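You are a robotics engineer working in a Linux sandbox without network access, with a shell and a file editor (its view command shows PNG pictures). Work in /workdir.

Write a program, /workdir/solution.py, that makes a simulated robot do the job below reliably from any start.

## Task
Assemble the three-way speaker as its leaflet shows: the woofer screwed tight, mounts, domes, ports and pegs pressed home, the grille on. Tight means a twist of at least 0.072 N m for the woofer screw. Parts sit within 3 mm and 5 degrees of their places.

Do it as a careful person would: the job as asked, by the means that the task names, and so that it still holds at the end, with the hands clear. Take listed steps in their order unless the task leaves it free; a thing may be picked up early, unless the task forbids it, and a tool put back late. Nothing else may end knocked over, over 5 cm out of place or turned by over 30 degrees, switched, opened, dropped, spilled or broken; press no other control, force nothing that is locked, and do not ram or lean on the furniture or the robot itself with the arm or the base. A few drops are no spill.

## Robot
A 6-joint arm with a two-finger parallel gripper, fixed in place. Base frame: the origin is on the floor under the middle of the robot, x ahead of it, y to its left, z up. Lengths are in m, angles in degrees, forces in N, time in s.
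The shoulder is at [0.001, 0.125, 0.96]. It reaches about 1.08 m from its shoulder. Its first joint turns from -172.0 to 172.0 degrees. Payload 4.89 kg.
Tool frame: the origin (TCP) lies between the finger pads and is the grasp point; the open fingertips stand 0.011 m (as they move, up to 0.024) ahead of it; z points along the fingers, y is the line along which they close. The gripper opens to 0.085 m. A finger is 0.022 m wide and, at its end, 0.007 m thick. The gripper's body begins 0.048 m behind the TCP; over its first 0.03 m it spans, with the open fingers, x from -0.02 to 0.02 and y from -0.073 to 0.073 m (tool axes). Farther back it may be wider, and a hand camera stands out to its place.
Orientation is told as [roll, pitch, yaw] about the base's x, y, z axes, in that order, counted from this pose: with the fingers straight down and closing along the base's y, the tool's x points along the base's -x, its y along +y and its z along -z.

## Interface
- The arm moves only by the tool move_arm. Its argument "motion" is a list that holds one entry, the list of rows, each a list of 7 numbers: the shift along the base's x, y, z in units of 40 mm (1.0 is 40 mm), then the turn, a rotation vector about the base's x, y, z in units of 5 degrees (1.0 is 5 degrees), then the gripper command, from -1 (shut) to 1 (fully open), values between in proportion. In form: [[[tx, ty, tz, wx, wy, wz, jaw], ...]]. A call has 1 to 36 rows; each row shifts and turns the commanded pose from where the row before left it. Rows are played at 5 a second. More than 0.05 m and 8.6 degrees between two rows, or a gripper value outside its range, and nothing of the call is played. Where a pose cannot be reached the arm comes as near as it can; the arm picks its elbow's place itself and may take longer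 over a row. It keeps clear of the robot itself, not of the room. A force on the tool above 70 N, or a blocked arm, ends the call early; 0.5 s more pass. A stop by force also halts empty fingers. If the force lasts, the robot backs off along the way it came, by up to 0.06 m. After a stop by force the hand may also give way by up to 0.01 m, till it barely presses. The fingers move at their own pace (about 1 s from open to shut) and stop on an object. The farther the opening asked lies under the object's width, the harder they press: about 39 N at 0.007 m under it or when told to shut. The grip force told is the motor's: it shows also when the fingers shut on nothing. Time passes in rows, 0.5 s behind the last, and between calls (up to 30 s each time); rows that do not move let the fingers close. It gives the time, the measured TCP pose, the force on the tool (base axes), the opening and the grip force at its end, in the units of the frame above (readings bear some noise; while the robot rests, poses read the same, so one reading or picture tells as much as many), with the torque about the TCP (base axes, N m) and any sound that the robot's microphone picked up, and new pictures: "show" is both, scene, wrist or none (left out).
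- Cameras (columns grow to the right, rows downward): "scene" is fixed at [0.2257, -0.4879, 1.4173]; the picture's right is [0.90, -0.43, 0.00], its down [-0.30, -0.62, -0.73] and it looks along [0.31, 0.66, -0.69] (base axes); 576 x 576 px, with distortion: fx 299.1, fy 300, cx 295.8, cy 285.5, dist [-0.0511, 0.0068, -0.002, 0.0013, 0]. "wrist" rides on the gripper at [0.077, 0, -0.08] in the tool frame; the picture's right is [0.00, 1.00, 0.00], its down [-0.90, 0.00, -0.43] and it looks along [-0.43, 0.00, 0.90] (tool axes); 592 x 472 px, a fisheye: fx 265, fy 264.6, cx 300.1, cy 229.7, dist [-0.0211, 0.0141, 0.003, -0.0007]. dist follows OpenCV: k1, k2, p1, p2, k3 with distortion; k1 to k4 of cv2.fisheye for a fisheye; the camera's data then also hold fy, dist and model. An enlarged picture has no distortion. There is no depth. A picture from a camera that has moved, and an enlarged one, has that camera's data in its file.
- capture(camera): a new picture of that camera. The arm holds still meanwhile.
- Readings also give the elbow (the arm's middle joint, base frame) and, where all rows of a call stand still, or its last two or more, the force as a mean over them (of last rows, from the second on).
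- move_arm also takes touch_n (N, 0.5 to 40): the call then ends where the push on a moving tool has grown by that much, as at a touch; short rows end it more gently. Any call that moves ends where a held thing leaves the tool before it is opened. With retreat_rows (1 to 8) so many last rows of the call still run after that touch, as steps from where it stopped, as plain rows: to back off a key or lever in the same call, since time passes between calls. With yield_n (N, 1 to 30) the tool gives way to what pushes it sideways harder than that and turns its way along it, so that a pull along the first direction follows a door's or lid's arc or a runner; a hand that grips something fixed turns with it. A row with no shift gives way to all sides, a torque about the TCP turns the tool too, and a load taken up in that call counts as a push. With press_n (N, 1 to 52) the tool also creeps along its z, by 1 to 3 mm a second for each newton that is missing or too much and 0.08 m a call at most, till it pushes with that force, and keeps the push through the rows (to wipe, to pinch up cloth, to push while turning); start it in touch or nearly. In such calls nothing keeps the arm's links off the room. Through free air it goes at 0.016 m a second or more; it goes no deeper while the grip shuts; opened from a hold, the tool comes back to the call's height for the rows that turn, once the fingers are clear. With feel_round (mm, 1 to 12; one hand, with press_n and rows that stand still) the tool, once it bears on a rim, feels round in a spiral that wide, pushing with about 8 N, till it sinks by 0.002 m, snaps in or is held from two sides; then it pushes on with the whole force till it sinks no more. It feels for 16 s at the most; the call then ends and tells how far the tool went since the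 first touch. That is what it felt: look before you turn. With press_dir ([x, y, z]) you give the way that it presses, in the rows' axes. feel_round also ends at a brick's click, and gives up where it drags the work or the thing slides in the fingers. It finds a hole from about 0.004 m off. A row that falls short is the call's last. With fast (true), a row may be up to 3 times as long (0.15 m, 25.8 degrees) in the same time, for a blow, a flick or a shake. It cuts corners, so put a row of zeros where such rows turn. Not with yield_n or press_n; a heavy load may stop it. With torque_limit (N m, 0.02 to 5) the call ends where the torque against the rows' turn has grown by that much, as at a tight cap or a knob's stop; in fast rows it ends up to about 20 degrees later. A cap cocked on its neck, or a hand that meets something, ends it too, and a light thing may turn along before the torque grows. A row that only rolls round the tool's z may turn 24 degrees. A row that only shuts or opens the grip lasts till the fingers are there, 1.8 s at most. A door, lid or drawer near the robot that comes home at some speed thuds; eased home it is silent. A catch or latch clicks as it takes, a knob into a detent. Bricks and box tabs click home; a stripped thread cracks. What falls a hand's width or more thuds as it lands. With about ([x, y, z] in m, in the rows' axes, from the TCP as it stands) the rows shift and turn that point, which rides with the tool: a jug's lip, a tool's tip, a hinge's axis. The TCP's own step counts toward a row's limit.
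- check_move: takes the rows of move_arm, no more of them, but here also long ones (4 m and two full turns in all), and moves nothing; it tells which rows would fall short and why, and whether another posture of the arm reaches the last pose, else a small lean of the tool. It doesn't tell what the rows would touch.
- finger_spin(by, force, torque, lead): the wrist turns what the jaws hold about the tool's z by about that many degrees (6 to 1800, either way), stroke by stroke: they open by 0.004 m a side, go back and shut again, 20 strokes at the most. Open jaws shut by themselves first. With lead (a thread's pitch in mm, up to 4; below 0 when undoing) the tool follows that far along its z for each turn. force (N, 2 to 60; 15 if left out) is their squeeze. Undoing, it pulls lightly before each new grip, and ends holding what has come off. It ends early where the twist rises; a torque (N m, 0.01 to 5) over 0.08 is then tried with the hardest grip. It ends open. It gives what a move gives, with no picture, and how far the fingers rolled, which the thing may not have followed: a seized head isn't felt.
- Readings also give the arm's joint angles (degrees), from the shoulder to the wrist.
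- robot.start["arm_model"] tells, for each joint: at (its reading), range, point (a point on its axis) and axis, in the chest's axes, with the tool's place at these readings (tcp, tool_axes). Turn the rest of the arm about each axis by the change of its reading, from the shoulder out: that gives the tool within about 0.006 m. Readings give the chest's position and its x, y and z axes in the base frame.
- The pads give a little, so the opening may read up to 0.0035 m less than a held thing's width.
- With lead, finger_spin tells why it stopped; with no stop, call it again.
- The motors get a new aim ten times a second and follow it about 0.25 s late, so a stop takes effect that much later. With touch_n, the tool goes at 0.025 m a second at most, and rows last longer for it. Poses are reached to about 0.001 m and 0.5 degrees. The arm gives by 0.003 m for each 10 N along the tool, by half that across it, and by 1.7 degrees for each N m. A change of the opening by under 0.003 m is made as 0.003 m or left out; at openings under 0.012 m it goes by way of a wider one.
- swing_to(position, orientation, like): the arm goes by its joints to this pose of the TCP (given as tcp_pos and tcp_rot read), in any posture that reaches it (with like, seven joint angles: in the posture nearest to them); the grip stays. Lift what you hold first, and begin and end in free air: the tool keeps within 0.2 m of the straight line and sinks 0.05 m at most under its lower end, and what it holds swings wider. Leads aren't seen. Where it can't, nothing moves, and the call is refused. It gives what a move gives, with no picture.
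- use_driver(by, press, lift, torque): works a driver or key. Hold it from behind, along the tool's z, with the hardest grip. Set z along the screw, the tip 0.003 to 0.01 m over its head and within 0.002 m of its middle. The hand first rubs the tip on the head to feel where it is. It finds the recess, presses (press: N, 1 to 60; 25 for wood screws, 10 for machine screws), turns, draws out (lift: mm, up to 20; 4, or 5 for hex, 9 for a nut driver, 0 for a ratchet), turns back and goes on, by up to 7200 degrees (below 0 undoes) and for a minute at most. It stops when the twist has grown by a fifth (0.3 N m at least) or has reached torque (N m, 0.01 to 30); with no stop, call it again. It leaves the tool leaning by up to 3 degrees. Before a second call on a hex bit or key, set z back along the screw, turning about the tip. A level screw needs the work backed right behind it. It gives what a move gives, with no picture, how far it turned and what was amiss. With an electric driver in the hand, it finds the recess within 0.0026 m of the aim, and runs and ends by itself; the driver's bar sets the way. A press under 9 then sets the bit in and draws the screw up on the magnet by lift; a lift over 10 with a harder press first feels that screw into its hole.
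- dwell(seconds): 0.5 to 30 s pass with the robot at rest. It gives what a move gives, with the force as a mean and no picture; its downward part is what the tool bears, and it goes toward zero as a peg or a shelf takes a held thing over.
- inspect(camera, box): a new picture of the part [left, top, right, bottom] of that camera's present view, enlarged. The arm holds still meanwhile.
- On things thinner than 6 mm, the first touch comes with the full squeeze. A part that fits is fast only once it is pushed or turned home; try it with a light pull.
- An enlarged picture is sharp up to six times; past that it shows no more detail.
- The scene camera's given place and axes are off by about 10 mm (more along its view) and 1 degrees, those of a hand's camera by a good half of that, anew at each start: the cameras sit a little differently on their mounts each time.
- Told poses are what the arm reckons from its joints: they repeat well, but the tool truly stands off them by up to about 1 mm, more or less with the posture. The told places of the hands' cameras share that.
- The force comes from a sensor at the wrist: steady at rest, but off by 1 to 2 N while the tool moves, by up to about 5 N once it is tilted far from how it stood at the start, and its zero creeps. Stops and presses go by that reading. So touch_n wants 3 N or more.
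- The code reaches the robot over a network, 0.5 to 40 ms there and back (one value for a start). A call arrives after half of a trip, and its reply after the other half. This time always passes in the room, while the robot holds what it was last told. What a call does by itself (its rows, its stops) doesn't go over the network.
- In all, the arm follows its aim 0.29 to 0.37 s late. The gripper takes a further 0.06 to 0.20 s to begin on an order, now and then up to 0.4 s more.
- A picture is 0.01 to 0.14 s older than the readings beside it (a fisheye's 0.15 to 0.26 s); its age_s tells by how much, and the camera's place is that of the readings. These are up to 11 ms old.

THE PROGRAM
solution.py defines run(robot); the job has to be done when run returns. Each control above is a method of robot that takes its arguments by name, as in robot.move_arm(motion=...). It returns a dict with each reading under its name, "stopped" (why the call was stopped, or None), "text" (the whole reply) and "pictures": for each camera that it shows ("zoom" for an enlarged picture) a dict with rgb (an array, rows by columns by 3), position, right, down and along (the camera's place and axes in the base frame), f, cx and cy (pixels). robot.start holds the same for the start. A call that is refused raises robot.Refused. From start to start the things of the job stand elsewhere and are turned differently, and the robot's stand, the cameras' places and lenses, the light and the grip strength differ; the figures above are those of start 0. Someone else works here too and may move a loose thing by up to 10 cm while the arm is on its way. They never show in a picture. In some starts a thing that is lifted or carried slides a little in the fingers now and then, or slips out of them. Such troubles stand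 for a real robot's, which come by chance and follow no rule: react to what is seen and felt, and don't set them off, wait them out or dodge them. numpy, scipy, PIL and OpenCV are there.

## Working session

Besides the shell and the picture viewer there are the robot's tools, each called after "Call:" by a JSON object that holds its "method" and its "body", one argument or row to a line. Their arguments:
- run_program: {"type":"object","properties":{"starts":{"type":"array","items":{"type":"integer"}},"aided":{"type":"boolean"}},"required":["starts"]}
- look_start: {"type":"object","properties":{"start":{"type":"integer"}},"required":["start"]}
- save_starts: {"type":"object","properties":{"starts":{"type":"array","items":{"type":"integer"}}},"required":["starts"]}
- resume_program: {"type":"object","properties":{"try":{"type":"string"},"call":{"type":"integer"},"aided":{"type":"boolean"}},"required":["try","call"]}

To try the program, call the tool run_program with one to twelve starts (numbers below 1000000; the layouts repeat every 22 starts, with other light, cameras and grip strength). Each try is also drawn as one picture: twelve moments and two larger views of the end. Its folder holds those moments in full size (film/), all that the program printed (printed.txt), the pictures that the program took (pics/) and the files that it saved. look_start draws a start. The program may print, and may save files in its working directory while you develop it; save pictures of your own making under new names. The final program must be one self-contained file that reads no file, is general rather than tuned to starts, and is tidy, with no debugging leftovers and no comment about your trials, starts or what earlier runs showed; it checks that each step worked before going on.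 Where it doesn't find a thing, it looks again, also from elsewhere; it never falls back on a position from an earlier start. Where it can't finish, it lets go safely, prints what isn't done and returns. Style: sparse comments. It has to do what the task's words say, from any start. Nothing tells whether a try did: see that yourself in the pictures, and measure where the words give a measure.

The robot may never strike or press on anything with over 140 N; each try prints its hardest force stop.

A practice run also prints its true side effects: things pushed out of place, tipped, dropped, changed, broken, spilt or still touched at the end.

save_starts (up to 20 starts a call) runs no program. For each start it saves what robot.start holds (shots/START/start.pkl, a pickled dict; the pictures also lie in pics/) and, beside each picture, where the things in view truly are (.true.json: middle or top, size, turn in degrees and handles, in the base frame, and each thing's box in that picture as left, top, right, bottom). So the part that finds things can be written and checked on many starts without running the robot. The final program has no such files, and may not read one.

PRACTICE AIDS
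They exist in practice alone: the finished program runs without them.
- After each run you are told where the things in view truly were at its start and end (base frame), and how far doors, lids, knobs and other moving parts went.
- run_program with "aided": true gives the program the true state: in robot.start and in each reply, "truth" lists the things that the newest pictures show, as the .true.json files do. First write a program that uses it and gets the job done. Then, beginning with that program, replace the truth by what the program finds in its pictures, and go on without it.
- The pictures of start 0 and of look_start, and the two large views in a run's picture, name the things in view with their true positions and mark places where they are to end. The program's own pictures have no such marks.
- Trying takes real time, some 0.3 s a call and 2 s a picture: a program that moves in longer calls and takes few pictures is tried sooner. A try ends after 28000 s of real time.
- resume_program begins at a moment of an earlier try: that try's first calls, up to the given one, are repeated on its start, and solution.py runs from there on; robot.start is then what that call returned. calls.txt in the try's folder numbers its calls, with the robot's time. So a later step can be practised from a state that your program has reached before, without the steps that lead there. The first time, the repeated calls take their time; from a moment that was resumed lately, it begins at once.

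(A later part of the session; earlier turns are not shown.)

```bash
cd /workdir && ls && python3 build.py final && wc -l solution.py && awk 'length>120{print FILENAME": "FNR": "length}' solution.py && cat build.py
```

```text
E1.pkl
__pycache__
build.py
collect.py
data
dbg.py
dev.py
drop.py
e1.py
held.pkl
lg
lib.py
mont.py
o1
o2
old
pics
resume.py
runs
shots
show.py
show_truth.py
solution.py
src
start0
sub.py
t1.py
t10.py
t11.py
t12.py
t13.py
t14.py
t15.py
t16.py
t17.py
t18.py
t19.py
t2.py
t20.py
t21.py
t22.py
t23.py
t24.py
t25.py
t26.py
t27.py
t28.py
t29.py
t3.py
t30.py
t31.py
t32.py
t33.py
t34.py
t35.py
t36.py
t37.py
t38.py
t39.py
t4.py
t40.py
t41.py
t42.py
t43.py
t44.py
t45.py
t46.py
t47.py
t48.py
t49.py
t5.py
t50.py
t51.py
t52.py
t53.py
t54.py
t55.py
t56.py
t57.py
t58.py
t59.py
t6.py
t60.py
t61.py
t62.py
t63.py
t64.py
t7.py
t8.py
t9.py
tr
v
x1.py
2149 solution.py
solution.py: 1070: 122
solution.py: 1251: 122
solution.py: 1328: 124
solution.py: 1470: 122
solution.py: 1659: 121
solution.py: 1770: 122
solution.py: 1820: 124
import glob,sys,re
text=''.join(open(f).read() for f in sorted(glob.glob('/workdir/src/[a-w]_*.py')))
if 'final' in sys.argv:
    text=''.join(l for l in text.splitlines(True) if not l.lstrip().startswith('DEBUG'))
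    assert 'DEBUG' not in text
else:
    text=text.replace("\nUP = ","\nimport sys; sys.path.insert(0,'/workdir'); from dbg import DEBUG\nUP = ",1)
    for a in sys.argv[1:]: text+=open(a).read()
open('/workdir/solution.py','w').write(text); compile(text,'solution.py','exec')
```

```bash
cd /workdir && sed -n 1,560p solution.py
```

```text
"""Assembles the three-way speaker: woofer, screws, mounts, domes, ports, pegs and grille, in that order."""
import math
from contextlib import suppress
from dataclasses import dataclass, field
from functools import cache, cached_property, lru_cache
from itertools import product
from operator import itemgetter

import cv2
import numpy as np
from scipy import ndimage
from scipy.cluster.vq import kmeans2
from scipy.optimize import least_squares
from scipy.spatial.transform import Rotation

UP = np.array([0.0, 0.0, 1.0])
FINGERS_DOWN = np.diag([-1.0, 1.0, -1.0])
MAX_OPENING = 0.085
DEGREE = math.pi / 180
second = itemgetter(1)
inverse = np.linalg.inv


class Trouble(Exception):
    """A step that did not work out and may be tried again."""

    def __init__(self, message, tries=1):
        super().__init__(message)
        self.tries = tries


# ---------------------------------------------------------------- geometry

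def vec(*values):
    return np.array(values, float)


def dot(a, b):
    return np.einsum("...i,...i->...", a, b)


def norm(v):
    return np.sqrt(dot(v, v))


def unit(v):
    return v / np.maximum(norm(v), 1e-12)[..., None]


def level(v):
    return v * vec(1, 1, 0)


def ramp(value, zero, one):
    return np.clip((value - zero) / (one - zero), 0, 1)


def turn(rotvec):
    return Rotation.from_rotvec(rotvec).as_matrix()


def rotvec_of(matrix):
    return Rotation.from_matrix(matrix).as_rotvec()


def heading(angle):
    return np.stack([np.cos(angle), np.sin(angle), np.zeros_like(angle)], -1)


def azimuth(v):
    return np.arctan2(v[..., 1], v[..., 0])


def wrap(angle, period=2 * math.pi):
    return (angle + period / 2) % period - period / 2


def angle_between(a, b):
    return np.arccos(np.clip(dot(unit(a), unit(b)), -1, 1))


def align(a, b):
    """The smallest rotation that takes direction a to direction b."""
    return turn(unit(np.cross(a, b)) * angle_between(a, b)[..., None])


def pose(rotation=np.eye(3), position=np.zeros(3)):
    T = np.zeros(np.broadcast_shapes(np.shape(rotation)[:-2], np.shape(position)[:-1]) + (4, 4))
    T[..., :3, :3], T[..., :3, 3], T[..., 3, 3] = rotation, position, 1
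    return T


def spun(angle, position=np.zeros(3)):
    return pose(turn(np.multiply.outer(angle, UP)), position)


def apply(T, points):
    """Points moved by one pose, or by each of many poses."""
    points = np.asarray(points, float)
    offset = T[..., None, :3, 3] if T.ndim > 2 and points.ndim > 1 else T[..., :3, 3]
    return points @ np.swapaxes(T[..., :3, :3], -1, -2) + offset


def shifted(T, offset):
    return pose(T[..., :3, :3], T[..., :3, 3] + offset)


def swivelled(T, rotation, pivot):
    return pose(rotation, pivot) @ shifted(T, -pivot)


def axes(z, x):
    """The rotation with this z axis and an x axis as near to the given one as can be."""
    z = unit(z)
    x = unit(x - z * dot(x, z)[..., None])
    return np.stack(np.broadcast_arrays(x, np.cross(z, x), z), -1)


def between(A, B, shares):
    rotation = turn(np.multiply.outer(shares, rotvec_of(B[:3, :3] @ A[:3, :3].T))) @ A[:3, :3]
    return pose(rotation, A[:3, 3] + np.multiply.outer(shares, B[:3, 3] - A[:3, 3]))


def gap(A, B):
    cosine = ((A[..., :3, :3] * B[..., :3, :3]).sum((-1, -2)) - 1) / 2
    return norm(B[..., :3, 3] - A[..., :3, 3]), np.arccos(np.clip(cosine, -1, 1))


def lookup(image, uv, border=0.0):
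    """Bilinear samples of an image at pixel positions of any shape."""
    flat = np.clip(uv.reshape(-1, 2), -9, 9999).astype(np.float32)
    count = len(flat)
    flat = np.concatenate([flat, np.zeros((256 - count % 256, 2), np.float32)]).reshape(-1, 256, 2)
    values = cv2.remap(image, flat, None, cv2.INTER_LINEAR, borderValue=(border,) * 4)
    return values.reshape(-1, *image.shape[2:])[:count].reshape(uv.shape[:-1] + image.shape[2:])


# ---------------------------------------------------------------- shapes (drawn in mm, used in m)

CORNERS = [(1, 1), (-1, 1), (-1, -1), (1, -1)]


def circle(x, y, z, radius, count=None, span=(0, 2 * math.pi)):
    count = count or int(np.clip(radius * 2.2, 14, 56))
    angles = span[0] + (np.arange(count) + 0.5) / count * (span[1] - span[0])
    return (vec(x, y, z) + radius * heading(angles)) / 1000, heading(angles + math.pi / 2)


def stroke(a, b, count):
    shares = (np.arange(count)[:, None] + 0.5) / count
    return (a + shares * (b - a)) / 1000, np.tile(unit(b - a), (count, 1))


def rectangle(x, y, z, half_x, half_y, pitch=10, rounding=0):
    centres = [vec(x + sx * (half_x - rounding), y + sy * (half_y - rounding), z) for sx, sy in CORNERS]
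    curves = []
    for k, (a, b) in enumerate(zip(centres, centres[1:] + centres[:1])):
        start, end = k * math.pi / 2, (k + 1) * math.pi / 2
        out = rounding * heading(end)
        curves.append(stroke(a + out, b + out, max(2, int(math.dist(a, b) / pitch))))
        if rounding:
            curves.append(circle(*a, rounding, 6, (start, end)))
    return curves


def joined(curves):
    return tuple(np.vstack(part) for part in zip(*curves))


class Section:
    """The signed distance from a polygon with holes."""
    RIM = 4

    def __init__(self, outline, holes=(), cell=0.05):
        self.low, self.high, self.cell = outline.min(0) - self.RIM, outline.max(0) + self.RIM, cell
        solid = np.zeros(((self.high - self.low) / cell).astype(int)[::-1] + 2, np.uint8)
        for polygon, value in [(outline, 1)] + [(hole, 0) for hole in holes]:
            cv2.fillPoly(solid, [np.round((polygon - self.low) / cell).astype(np.int32)], value)
        outer, inner = (cv2.distanceTransform(mask, cv2.DIST_L2, 5) for mask in (1 - solid, solid))
        self.field = (outer - np.maximum(inner - 1, 0)) * np.float32(cell / 1000)

    def distance(self, spots):
        held = np.clip(spots * 1000, self.low, self.high)
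        beyond = norm(spots - held / 1000)
        near = lookup(self.field, (held - self.low) / self.cell)
        return np.where(beyond > 1e-9, np.hypot(near, beyond) * 0.3 + (near + beyond) * 0.7, near)


class Shape:
    middle, radius, symmetry = np.zeros(3), 0.0, 0

    def distance(self, points):
        raise NotImplementedError

    def unhidden(self, points, eye):
        rays = unit(eye - points)
        nearest = dot(self.middle - points, rays)
        first = np.maximum(nearest - self.radius, 0)
        steps = first[:, None] + np.maximum(nearest + self.radius - first, 0)[:, None] * np.linspace(0, 1, 40) ** 1.5
        return self.distance(points[:, None] + steps[..., None] * rays[:, None]).min(1) > -0.00015

    @cached_property
    def skin(self):
        """Points spread over the surface."""
        pitch = min(self.radius / 7, 0.007)
        span = np.arange(-self.radius, self.radius, pitch)
        points = self.middle + np.stack(np.meshgrid(span, span, span), -1).reshape(-1, 3)
        points = points[np.abs(self.distance(points) - 0.1 * pitch) < 0.6 * pitch]
        for _ in range(3):
            slope = np.stack([self.distance(points + e) - self.distance(points - e) for e in np.eye(3) * 3e-4], -1)
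            points = points - unit(slope) * self.distance(points)[:, None]
        return points[np.abs(self.distance(points)) < 3e-4]


class Lathe(Shape):
    """A turned part, z up as it is fitted. The profile runs (radius, height) up the outside, down the inside."""

    def __init__(self, *profile):
        self.profile = np.array(profile, float)
        self.width, self.height = self.profile.max(0) * (0.002, 0.001)
        self.middle, self.radius = UP * self.height / 2, math.hypot(self.width, self.height) / 2
        self.section = Section(np.where(self.profile[:, :1] > 0, self.profile, self.profile - (9, 0)))

    def distance(self, points):
        return self.section.distance(np.stack([norm(points[..., :2]), points[..., 2]], -1))

    def outline(self, eye):
        curves, pitch = [], self.radius * 1000 / 22
        out, bearing = norm(eye[:2]) * 1000 + 1e-6, azimuth(eye)
        for before, here, after in zip(np.roll(self.profile, 1, 0), self.profile, np.roll(self.profile, -1, 0)):
            if here[0] == 0:
                continue
            entry, leave = unit(here - before), unit(after - here)
            if entry[0] * leave[1] - entry[1] * leave[0] > 0.6:
                curves.append(circle(0, 0, here[1], here[0], int(np.clip(5 * here[0] / pitch, 14, 72))))
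            if leave[1] > 0.1:
                cosine = (here[0] + leave[0] / leave[1] * (eye[2] * 1000 - here[1])) / out
                for side in (1, -1) if abs(cosine) < 1 else ():
                    way = heading(bearing + side * math.acos(cosine))
                    count = int(math.dist(here, after) / pitch) + 1
                    curves.append(stroke(way * here[0] + UP * here[1], way * after[0] + UP * after[1], count))
        points, tangents = joined(curves)
        keep = self.unhidden(points, eye)
        return points[keep], tangents[keep]

    def lying(self):
        """The pose in which it lies on its side, its top toward +x."""
        solid = np.vstack([self.profile, self.profile * (-1, 1)]) / 1000
        rises = np.arange(-30, 30, 0.2) * DEGREE
        drops = ((self.middle[2] - solid[:, 1]) * np.sin(rises)[:, None] + solid[:, 0] * np.cos(rises)[:, None]).max(1)
        rotation = turn(vec(0, math.pi / 2 - rises[drops.argmin()], 0))
        return pose(rotation, UP * drops.min() - rotation @ self.middle)


class Board(Shape):
    """A plate with round holes and slots, its origin in the middle of its underside."""

    def __init__(self, size, holes=(), slots=(), rounding=0, symmetry=2):
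        length, width, height = size
        self.width, self.height, self.symmetry = width / 1000, height / 1000, symmetry
        self.middle, self.radius, self.half = UP * self.height / 2, norm(vec(*size)) / 2000, vec(length, width) / 2000

        def drawn(pitch, count):
            return ([joined(rectangle(0, 0, height, length / 2, width / 2, pitch, rounding))]
                    + [circle(x, y, height, radius, count) for x, y, radius in holes]
                    + [joined(rectangle(x, y, height, *half, pitch)) for x, y, *half in slots])

        self.curves = joined(drawn(length / 28, None))
        polygons = [points[:, :2] * 1000 for points, _ in drawn(0.4, 90)]
        self.section = Section(cv2.convexHull(polygons[0].astype(np.float32))[:, 0], polygons[1:], 0.2)

    def distance(self, points):
        across, along = self.section.distance(points[..., :2]), np.abs(points[..., 2] - self.middle[2]) - self.middle[2]
        return np.hypot(np.maximum(across, 0), np.maximum(along, 0)) + np.minimum(np.maximum(across, along), 0)

    def outline(self, eye):
        points, tangents = self.curves
        if self.height > 0.03:
            return points, tangents
        seen = self.unhidden(level(points), eye)
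        return np.vstack([points, level(points)[seen]]), np.vstack([tangents, tangents[seen]])


class Woofer(Shape):
    middle, radius, width, height, symmetry = UP * 0.035, 0.065, 0.093, 0.066, 4
    SEAT, FACE = 0.0435, 0.0475
    HOLES = np.array([(0.037 * sx, 0.037 * sy, 0.0475) for sx, sy in CORNERS])

    def __init__(self):
        self.body = Lathe((0, 0), (30, 0), (30, 20), (37, 43.5), (30, 43.5), (10, 38), (10, 57), (8.7, 61.5), (5, 65),
                          (0, 66))
        self.frame = Board((94, 94, 4), [(37 * sx, 37 * sy, 2.75) for sx, sy in CORNERS] + [(0, 0, 30.2)], rounding=11)

    def distance(self, points):
        return np.minimum(self.frame.distance(points - UP * self.SEAT), self.body.distance(points))

    def outline(self, eye):
        points, tangents = self.frame.outline(eye - UP * self.SEAT)
        keep = self.unhidden(points + UP * self.SEAT, eye) & ((points[:, 2] > 0) | (norm(points) > 0.04))
        return points[keep] + UP * self.SEAT, tangents[keep]


class Group(Shape):
    """Shapes that move as one, each with its pose in the frame of the first."""

    def __init__(self, members):
        self.members, self.middle, self.radius = members, members[0][0].middle, members[0][0].radius

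    def outline(self, eye):
        outlines = [(shape.outline(apply(inverse(T), eye)), T) for shape, T in self.members]
        return joined((apply(T, points), tangents @ T[:3, :3].T) for (points, tangents), T in outlines)


# ---------------------------------------------------------------- pictures and outline fitting

def told_camera(picture):
    return pose(axes(vec(*picture["along"]), vec(*picture["right"])), picture["position"])


def chroma(rgb):
    red, green, blue = cv2.split(np.log(cv2.GaussianBlur(rgb.astype(np.float32), (0, 0), 0.8) + 8))
    return green - red, green - blue


def mat_tint(pictures):
    """The chroma that the green mat has in one camera's pictures."""
    a, b = (np.concatenate([c.ravel() for c in part]) for part in zip(*(chroma(p["rgb"]) for p in pictures)))
    green = (a + b > 0.24) & (a > 0.09) & (b > 0.04)
    return (float(np.median(a[green])), float(np.median(b[green]))) if green.mean() > 0.01 else (0.19, 0.16)


@dataclass
class Lens:
    """How the hand camera differs from what is told of it."""
    tint: tuple
    correction: np.ndarray = field(default_factory=pose)
    gain: float = 1.0
    mount: np.ndarray = field(default_factory=lambda: CAMERA_MOUNT)     # its told pose in the tool's frame


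class View:
    """A picture, the pose of its camera, and the part of it that is not hidden."""

    def __init__(self, picture, lens):
        self.rgb, self.lens = np.asarray(picture["rgb"]), lens
        self.told = told_camera(picture)
        self.focal = vec(picture["f"], picture.get("fy", picture["f"]))
        self.centre = vec(picture["cx"], picture["cy"]) - 0.5
        self.fisheye = picture["dist"] if picture.get("model") == "fisheye" else None
        self.clear = np.pad(np.ones(np.array(self.rgb.shape[:2]) - 6, np.uint8), 3)
        if self.fisheye is not None:
            rows, columns = np.indices(self.clear.shape)
            self.clear[np.hypot(columns - self.centre[0], rows - self.centre[1]) > 1.06 * self.focal[0]] = 0
        self.colours = {}

    @property
    def camera(self):
        return self.told @ self.lens.correction

    @property
    def eye(self):
        return self.camera[:3, 3]

    def project(self, points, lens=None):
        lens = lens or self.lens
        local = apply(inverse(self.told @ lens.correction), points)
        xy = local[..., :2] / np.maximum(local[..., 2:], 1e-4)
        if self.fisheye is not None:
            radius = np.maximum(norm(xy), 1e-9)
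            theta = np.arctan(radius)
            xy = xy * (theta / radius * np.polyval([*self.fisheye[::-1], 1], theta ** 2))[..., None]
        return np.clip(xy * self.focal * lens.gain + self.centre, -5000, 5000)

    def sees(self, points):
        return lookup(self.clear, self.project(points)) > 0

    def pixel_size(self, point):
        local = apply(inverse(self.camera), point)
        return (max(local[2], 1e-3) if self.fisheye is None else norm(local)) / self.focal[0]

    def cover(self, image, points, value):
        cv2.fillConvexPoly(image, cv2.convexHull(np.round(self.project(points)).astype(np.int32)), value)

    def colour(self, material):
        """How much each pixel looks like this material, from 0 to 255."""
        if (material, self.lens.tint) not in self.colours:
            a, b = (channel - offset for channel, offset in zip(chroma(self.rgb), self.lens.tint))
            mat = ramp(np.hypot(a, b), 0.1, 0.06)
            grey = ramp(a, -0.04, -0.11) * ramp(a, -0.33, -0.27) * ramp(b, 0.05, -0.02)
            glare = ramp(self.rgb[..., 0].astype(np.float32), 235, 248)
            daylight = (self.rgb[..., 1] * mat).sum() / mat.sum() if mat.mean() > 0.02 else 125
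            shares = {"mat": mat, "grey": grey, "black": grey * ramp(self.rgb[..., 1] / daylight, 1.0, 0.8),
                      "steel": np.maximum(grey, 0.5 * (1 - mat)), "brass": ramp(b, 0.25, 0.6),
                      "walnut": ramp(a, -0.3, -0.44) * ramp(b, 0.3, 0.2),
                      "wood": np.maximum(ramp(a, -0.2, -0.28) * ramp(b, 0.03, 0.1), glare * ramp(b, 0.06, 0.14))}
            self.colours[material, self.lens.tint] = (255 * shares[material]).astype(np.uint8)
        return self.colours[material, self.lens.tint]

    def shows(self, material, points):
        return lookup(self.colour(material) * self.clear, self.project(points)) / np.float32(255)

    @lru_cache(maxsize=12)
    def slope(self, blur):
        """Derivatives along the columns and rows of brightness and two colour differences."""
        rgb = cv2.GaussianBlur(self.rgb.astype(np.float32), (0, 0), blur)
        light = rgb.mean(2)
        scale = 260 / (light + 40)
        tones = np.dstack([130 * np.log(light + 40), (rgb[..., 0] - rgb[..., 1]) * scale,
                           (rgb[..., 2] - rgb[..., 1]) * scale * 0.6])
        return [(cv2.Scharr(tones, -1, *order, scale=blur) / 2).astype(np.int16) for order in ((1, 0), (0, 1))]


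class Edges:
    """The picture's edges along the normals of a model's outline."""

    def __init__(self, view, shape, T, reach, occluders=()):
        points, tangents = shape.outline(apply(inverse(T), view.eye))
        points, tangents = apply(T, points), tangents @ T[:3, :3].T
        keep = view.sees(points)
        for other in occluders:
            keep[keep] = other.unhidden(points[keep], view.eye)
        self.view, self.points = view, points[keep]
        self.uv = view.project(self.points)
        self.normals = unit(view.project(self.points + 1e-4 * tangents[keep]) - self.uv)[:, ::-1] * vec(1, -1)
        self.step = 0.5 if reach < 12 else 1.0
        half = int(reach / self.step) + 2
        self.offsets = np.arange(-half, half + 1) * self.step
        spots = self.uv[:, None] + self.offsets[:, None] * self.normals[:, None]
        dx, dy = (lookup(d, spots) / 16 for d in view.slope(0.8 if reach < 12 else 1.2))
        nx, ny = self.normals[:, 0, None, None], self.normals[:, 1, None, None]
        self.strength = norm(dx * nx + dy * ny)
        peak = self.strength >= ndimage.maximum_filter1d(self.strength, 5, axis=1)
        peak[:, [0, -1]] = False
        clean = np.maximum(self.strength - norm(dy * nx - dx * ny) - 1, 0) * peak * lookup(view.clear, spots)
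        within = int(max(1.5, 0.0008 / view.pixel_size(T[:3, 3])) / self.step)
        shadow = ndimage.minimum_filter1d(lookup(view.colour("mat"), spots), 2 * within + 1, axis=1) / 255
        self.weight = clean / (clean + 4) * (1 - 0.85 * shadow)

    def rates(self, twists, pivot):
        """Pixels along the normals for a unit of each twist."""
        moves = twists[:, None, :3] + np.cross(twists[:, None, 3:], self.points - pivot)
        return dot(self.view.project(self.points + 1e-3 * moves) - self.uv, self.normals).T * 1e3

    def agreement(self, shifts, width):
        table = ndimage.gaussian_filter1d(self.weight, width / self.step, axis=1, mode="constant")
        table = np.minimum(table * 2.5 * width / self.step,
                           ndimage.maximum_filter1d(self.weight, int(4 * width / self.step) | 1, axis=1))
        table[:, [0, -1]] = 0
        index = np.clip((shifts - self.offsets[0]) / self.step + 0.5, 0, len(self.offsets) - 1).astype(int)
        return np.take_along_axis(table, index, 1).sum(0)

    def nearest(self, width):
        """For each outline point, the offset of the likeliest edge and its weight."""
        score = self.weight * np.exp(-0.5 * (self.offsets / width) ** 2)
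        best, rows = score[:, 1:-1].argmax(1) + 1, np.arange(len(score))
        a, b, c = (self.strength[rows, best + k] for k in (-1, 0, 1))
        fraction = np.clip(0.5 * (a - c) / np.minimum(a - 2 * b + c, -1e-6), -0.5, 0.5)
        return self.offsets[best] + fraction * self.step, self.weight[rows, best]


def freedoms(slides=(), turns=()):
    """Twists, each scaled to its expected size: slides in metres, turns in radians."""
    return np.array([np.r_[s, 0, 0, 0] for s in slides] + [np.r_[0, 0, 0, t] for t in turns], float)


def on_plane(slide, spin, rise, turns=()):
    return freedoms(np.diag([slide, slide, rise]), [UP * spin, *turns])


def twisted(T, twist, pivot):
    return shifted(swivelled(T, turn(twist[3:]), pivot), twist[:3])


def fit(shape, T, views, twists, occluders=(), pivot=None):
    """The pose near T at which the shape's outline lies on the pictures' edges, and the share that does."""
    pivot = apply(T, shape.middle) if pivot is None else pivot
    extent = norm(norm(twists[:, :3]) + shape.radius * norm(twists[:, 3:]))
    pixel = min((view.pixel_size(pivot) for view in views), default=1.0)
    random = np.random.default_rng(0)
    state = np.zeros(len(twists))

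    def survey(reach):
        now = twisted(T, state @ twists, pivot)
        found = [Edges(view, shape, now, reach, occluders) for view in views]
        found = [edges for edges in found if len(edges.points)]
        return found, [edges.rates(twists, pivot + state @ twists[:, :3]) for edges in found]

    spread = 1.0
    while spread * extent / pixel > 1.2:
        found, rates = survey(min(2.5 * spread * extent / pixel + 2, 150))
        if not found:
            return T, 0.0
        guesses, scatter = np.zeros((1, len(twists))), spread
        for _ in range(3):
            guesses = np.repeat(guesses, 1200 // len(guesses), 0)
            guesses = guesses + scatter * random.normal(size=guesses.shape)
            width = max(0.16 * scatter * extent / pixel, 0.8)
            score = sum(edges.agreement(rate @ guesses.T, width) for edges, rate in zip(found, rates))
            score = score - 0.004 * score.max() * ((state + guesses) ** 2).sum(1)
            guesses, scatter = guesses[np.argsort(-score)[:20]], scatter * 0.4
        state += guesses[0]
        spread *= 0.2
    for width in (2.0, 1.5, 1.2, 1.0):
        found, rates = survey(4)
        if not found:
            return T, 0.0
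        offsets, weights = (np.concatenate(x) for x in zip(*(edges.nearest(width) for edges in found)))
        rate, change = np.vstack(rates), np.zeros(len(twists))
        for _ in range(4):
            trust = weights / (1 + ((offsets - rate @ change) / (0.6 * width)) ** 2)
            change = np.linalg.solve(rate.T @ (rate * trust[:, None]) + 4 * np.eye(len(twists)),
                                     rate.T @ (trust * offsets) - 4 * state)
        state += change
    hits = (weights > 0.2) & (np.abs(offsets - rate @ change) < max(1.2, 0.00025 / pixel))
    return twisted(T, state @ twists, pivot), hits.sum() / max(len(hits), 40)


def calibrate(views, shape, T, doubt, height=None):
    """Corrects the views' lens from a level shape that they show from several sides; gives the shape's pose."""
    matches, lens = [], views[0].lens
    for view in views:
        if view.sees(apply(T, shape.curves[0])).mean() > 0.35:
            seen, quality = fit(shape, T, [view], freedoms(np.eye(3) * doubt, np.eye(3) * 0.012))
            if quality > 0.55:
                edges = Edges(view, shape, seen, 4)
                offsets, weights = edges.nearest(1.0)
                matches.append((view, apply(inverse(seen), edges.points), edges.uv + offsets[:, None] * edges.normals,
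                                edges.normals * (weights * (np.abs(offsets) < 1.5))[:, None]))
    if len(matches) < 6:
        raise Trouble("the cabinet was not seen from enough sides")

    def unpack(x):
        return Lens(lens.tint, pose(turn(x[3:6]), x[:3]), 1 + x[6]), twisted(T, np.r_[x[7:10], 0, 0, x[10]], T[:3, 3])

    def errors(x):
        guess, place = unpack(x)
        return np.concatenate([dot(view.project(apply(place, points), guess) - uv, normals)
                               for view, points, uv, normals in matches]
                              + [x[3:7] * 100, [] if height is None else np.full(400, (place[2, 3] - height) * 1000)])

    rough = least_squares(errors, np.zeros(11), x_scale=0.001).x
    best, T = unpack(least_squares(errors, rough, x_scale=0.001, loss="soft_l1", f_scale=0.3).x)
    lens.correction, lens.gain = best.correction, best.gain
    return T


# ---------------------------------------------------------------- the kit

@dataclass(eq=False)
class Kind:
    name: str
    shape: Shape
    colour: str
    count: int = 1
    seats: list = ()            # where it ends up, in mm in the cabinet's frame
    travel: float = 0.0         # from the mouth of its hole to its seat
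    entry: float = 0.0          # how deep in its hole it stands by itself
    release: tuple = ()         # how far above its seat it may be let go, best first
    grips: tuple = ()           # (height along its axis, width there)
    straddle: tuple = ()        # (height, opening) at which the fingertips bear on it
```

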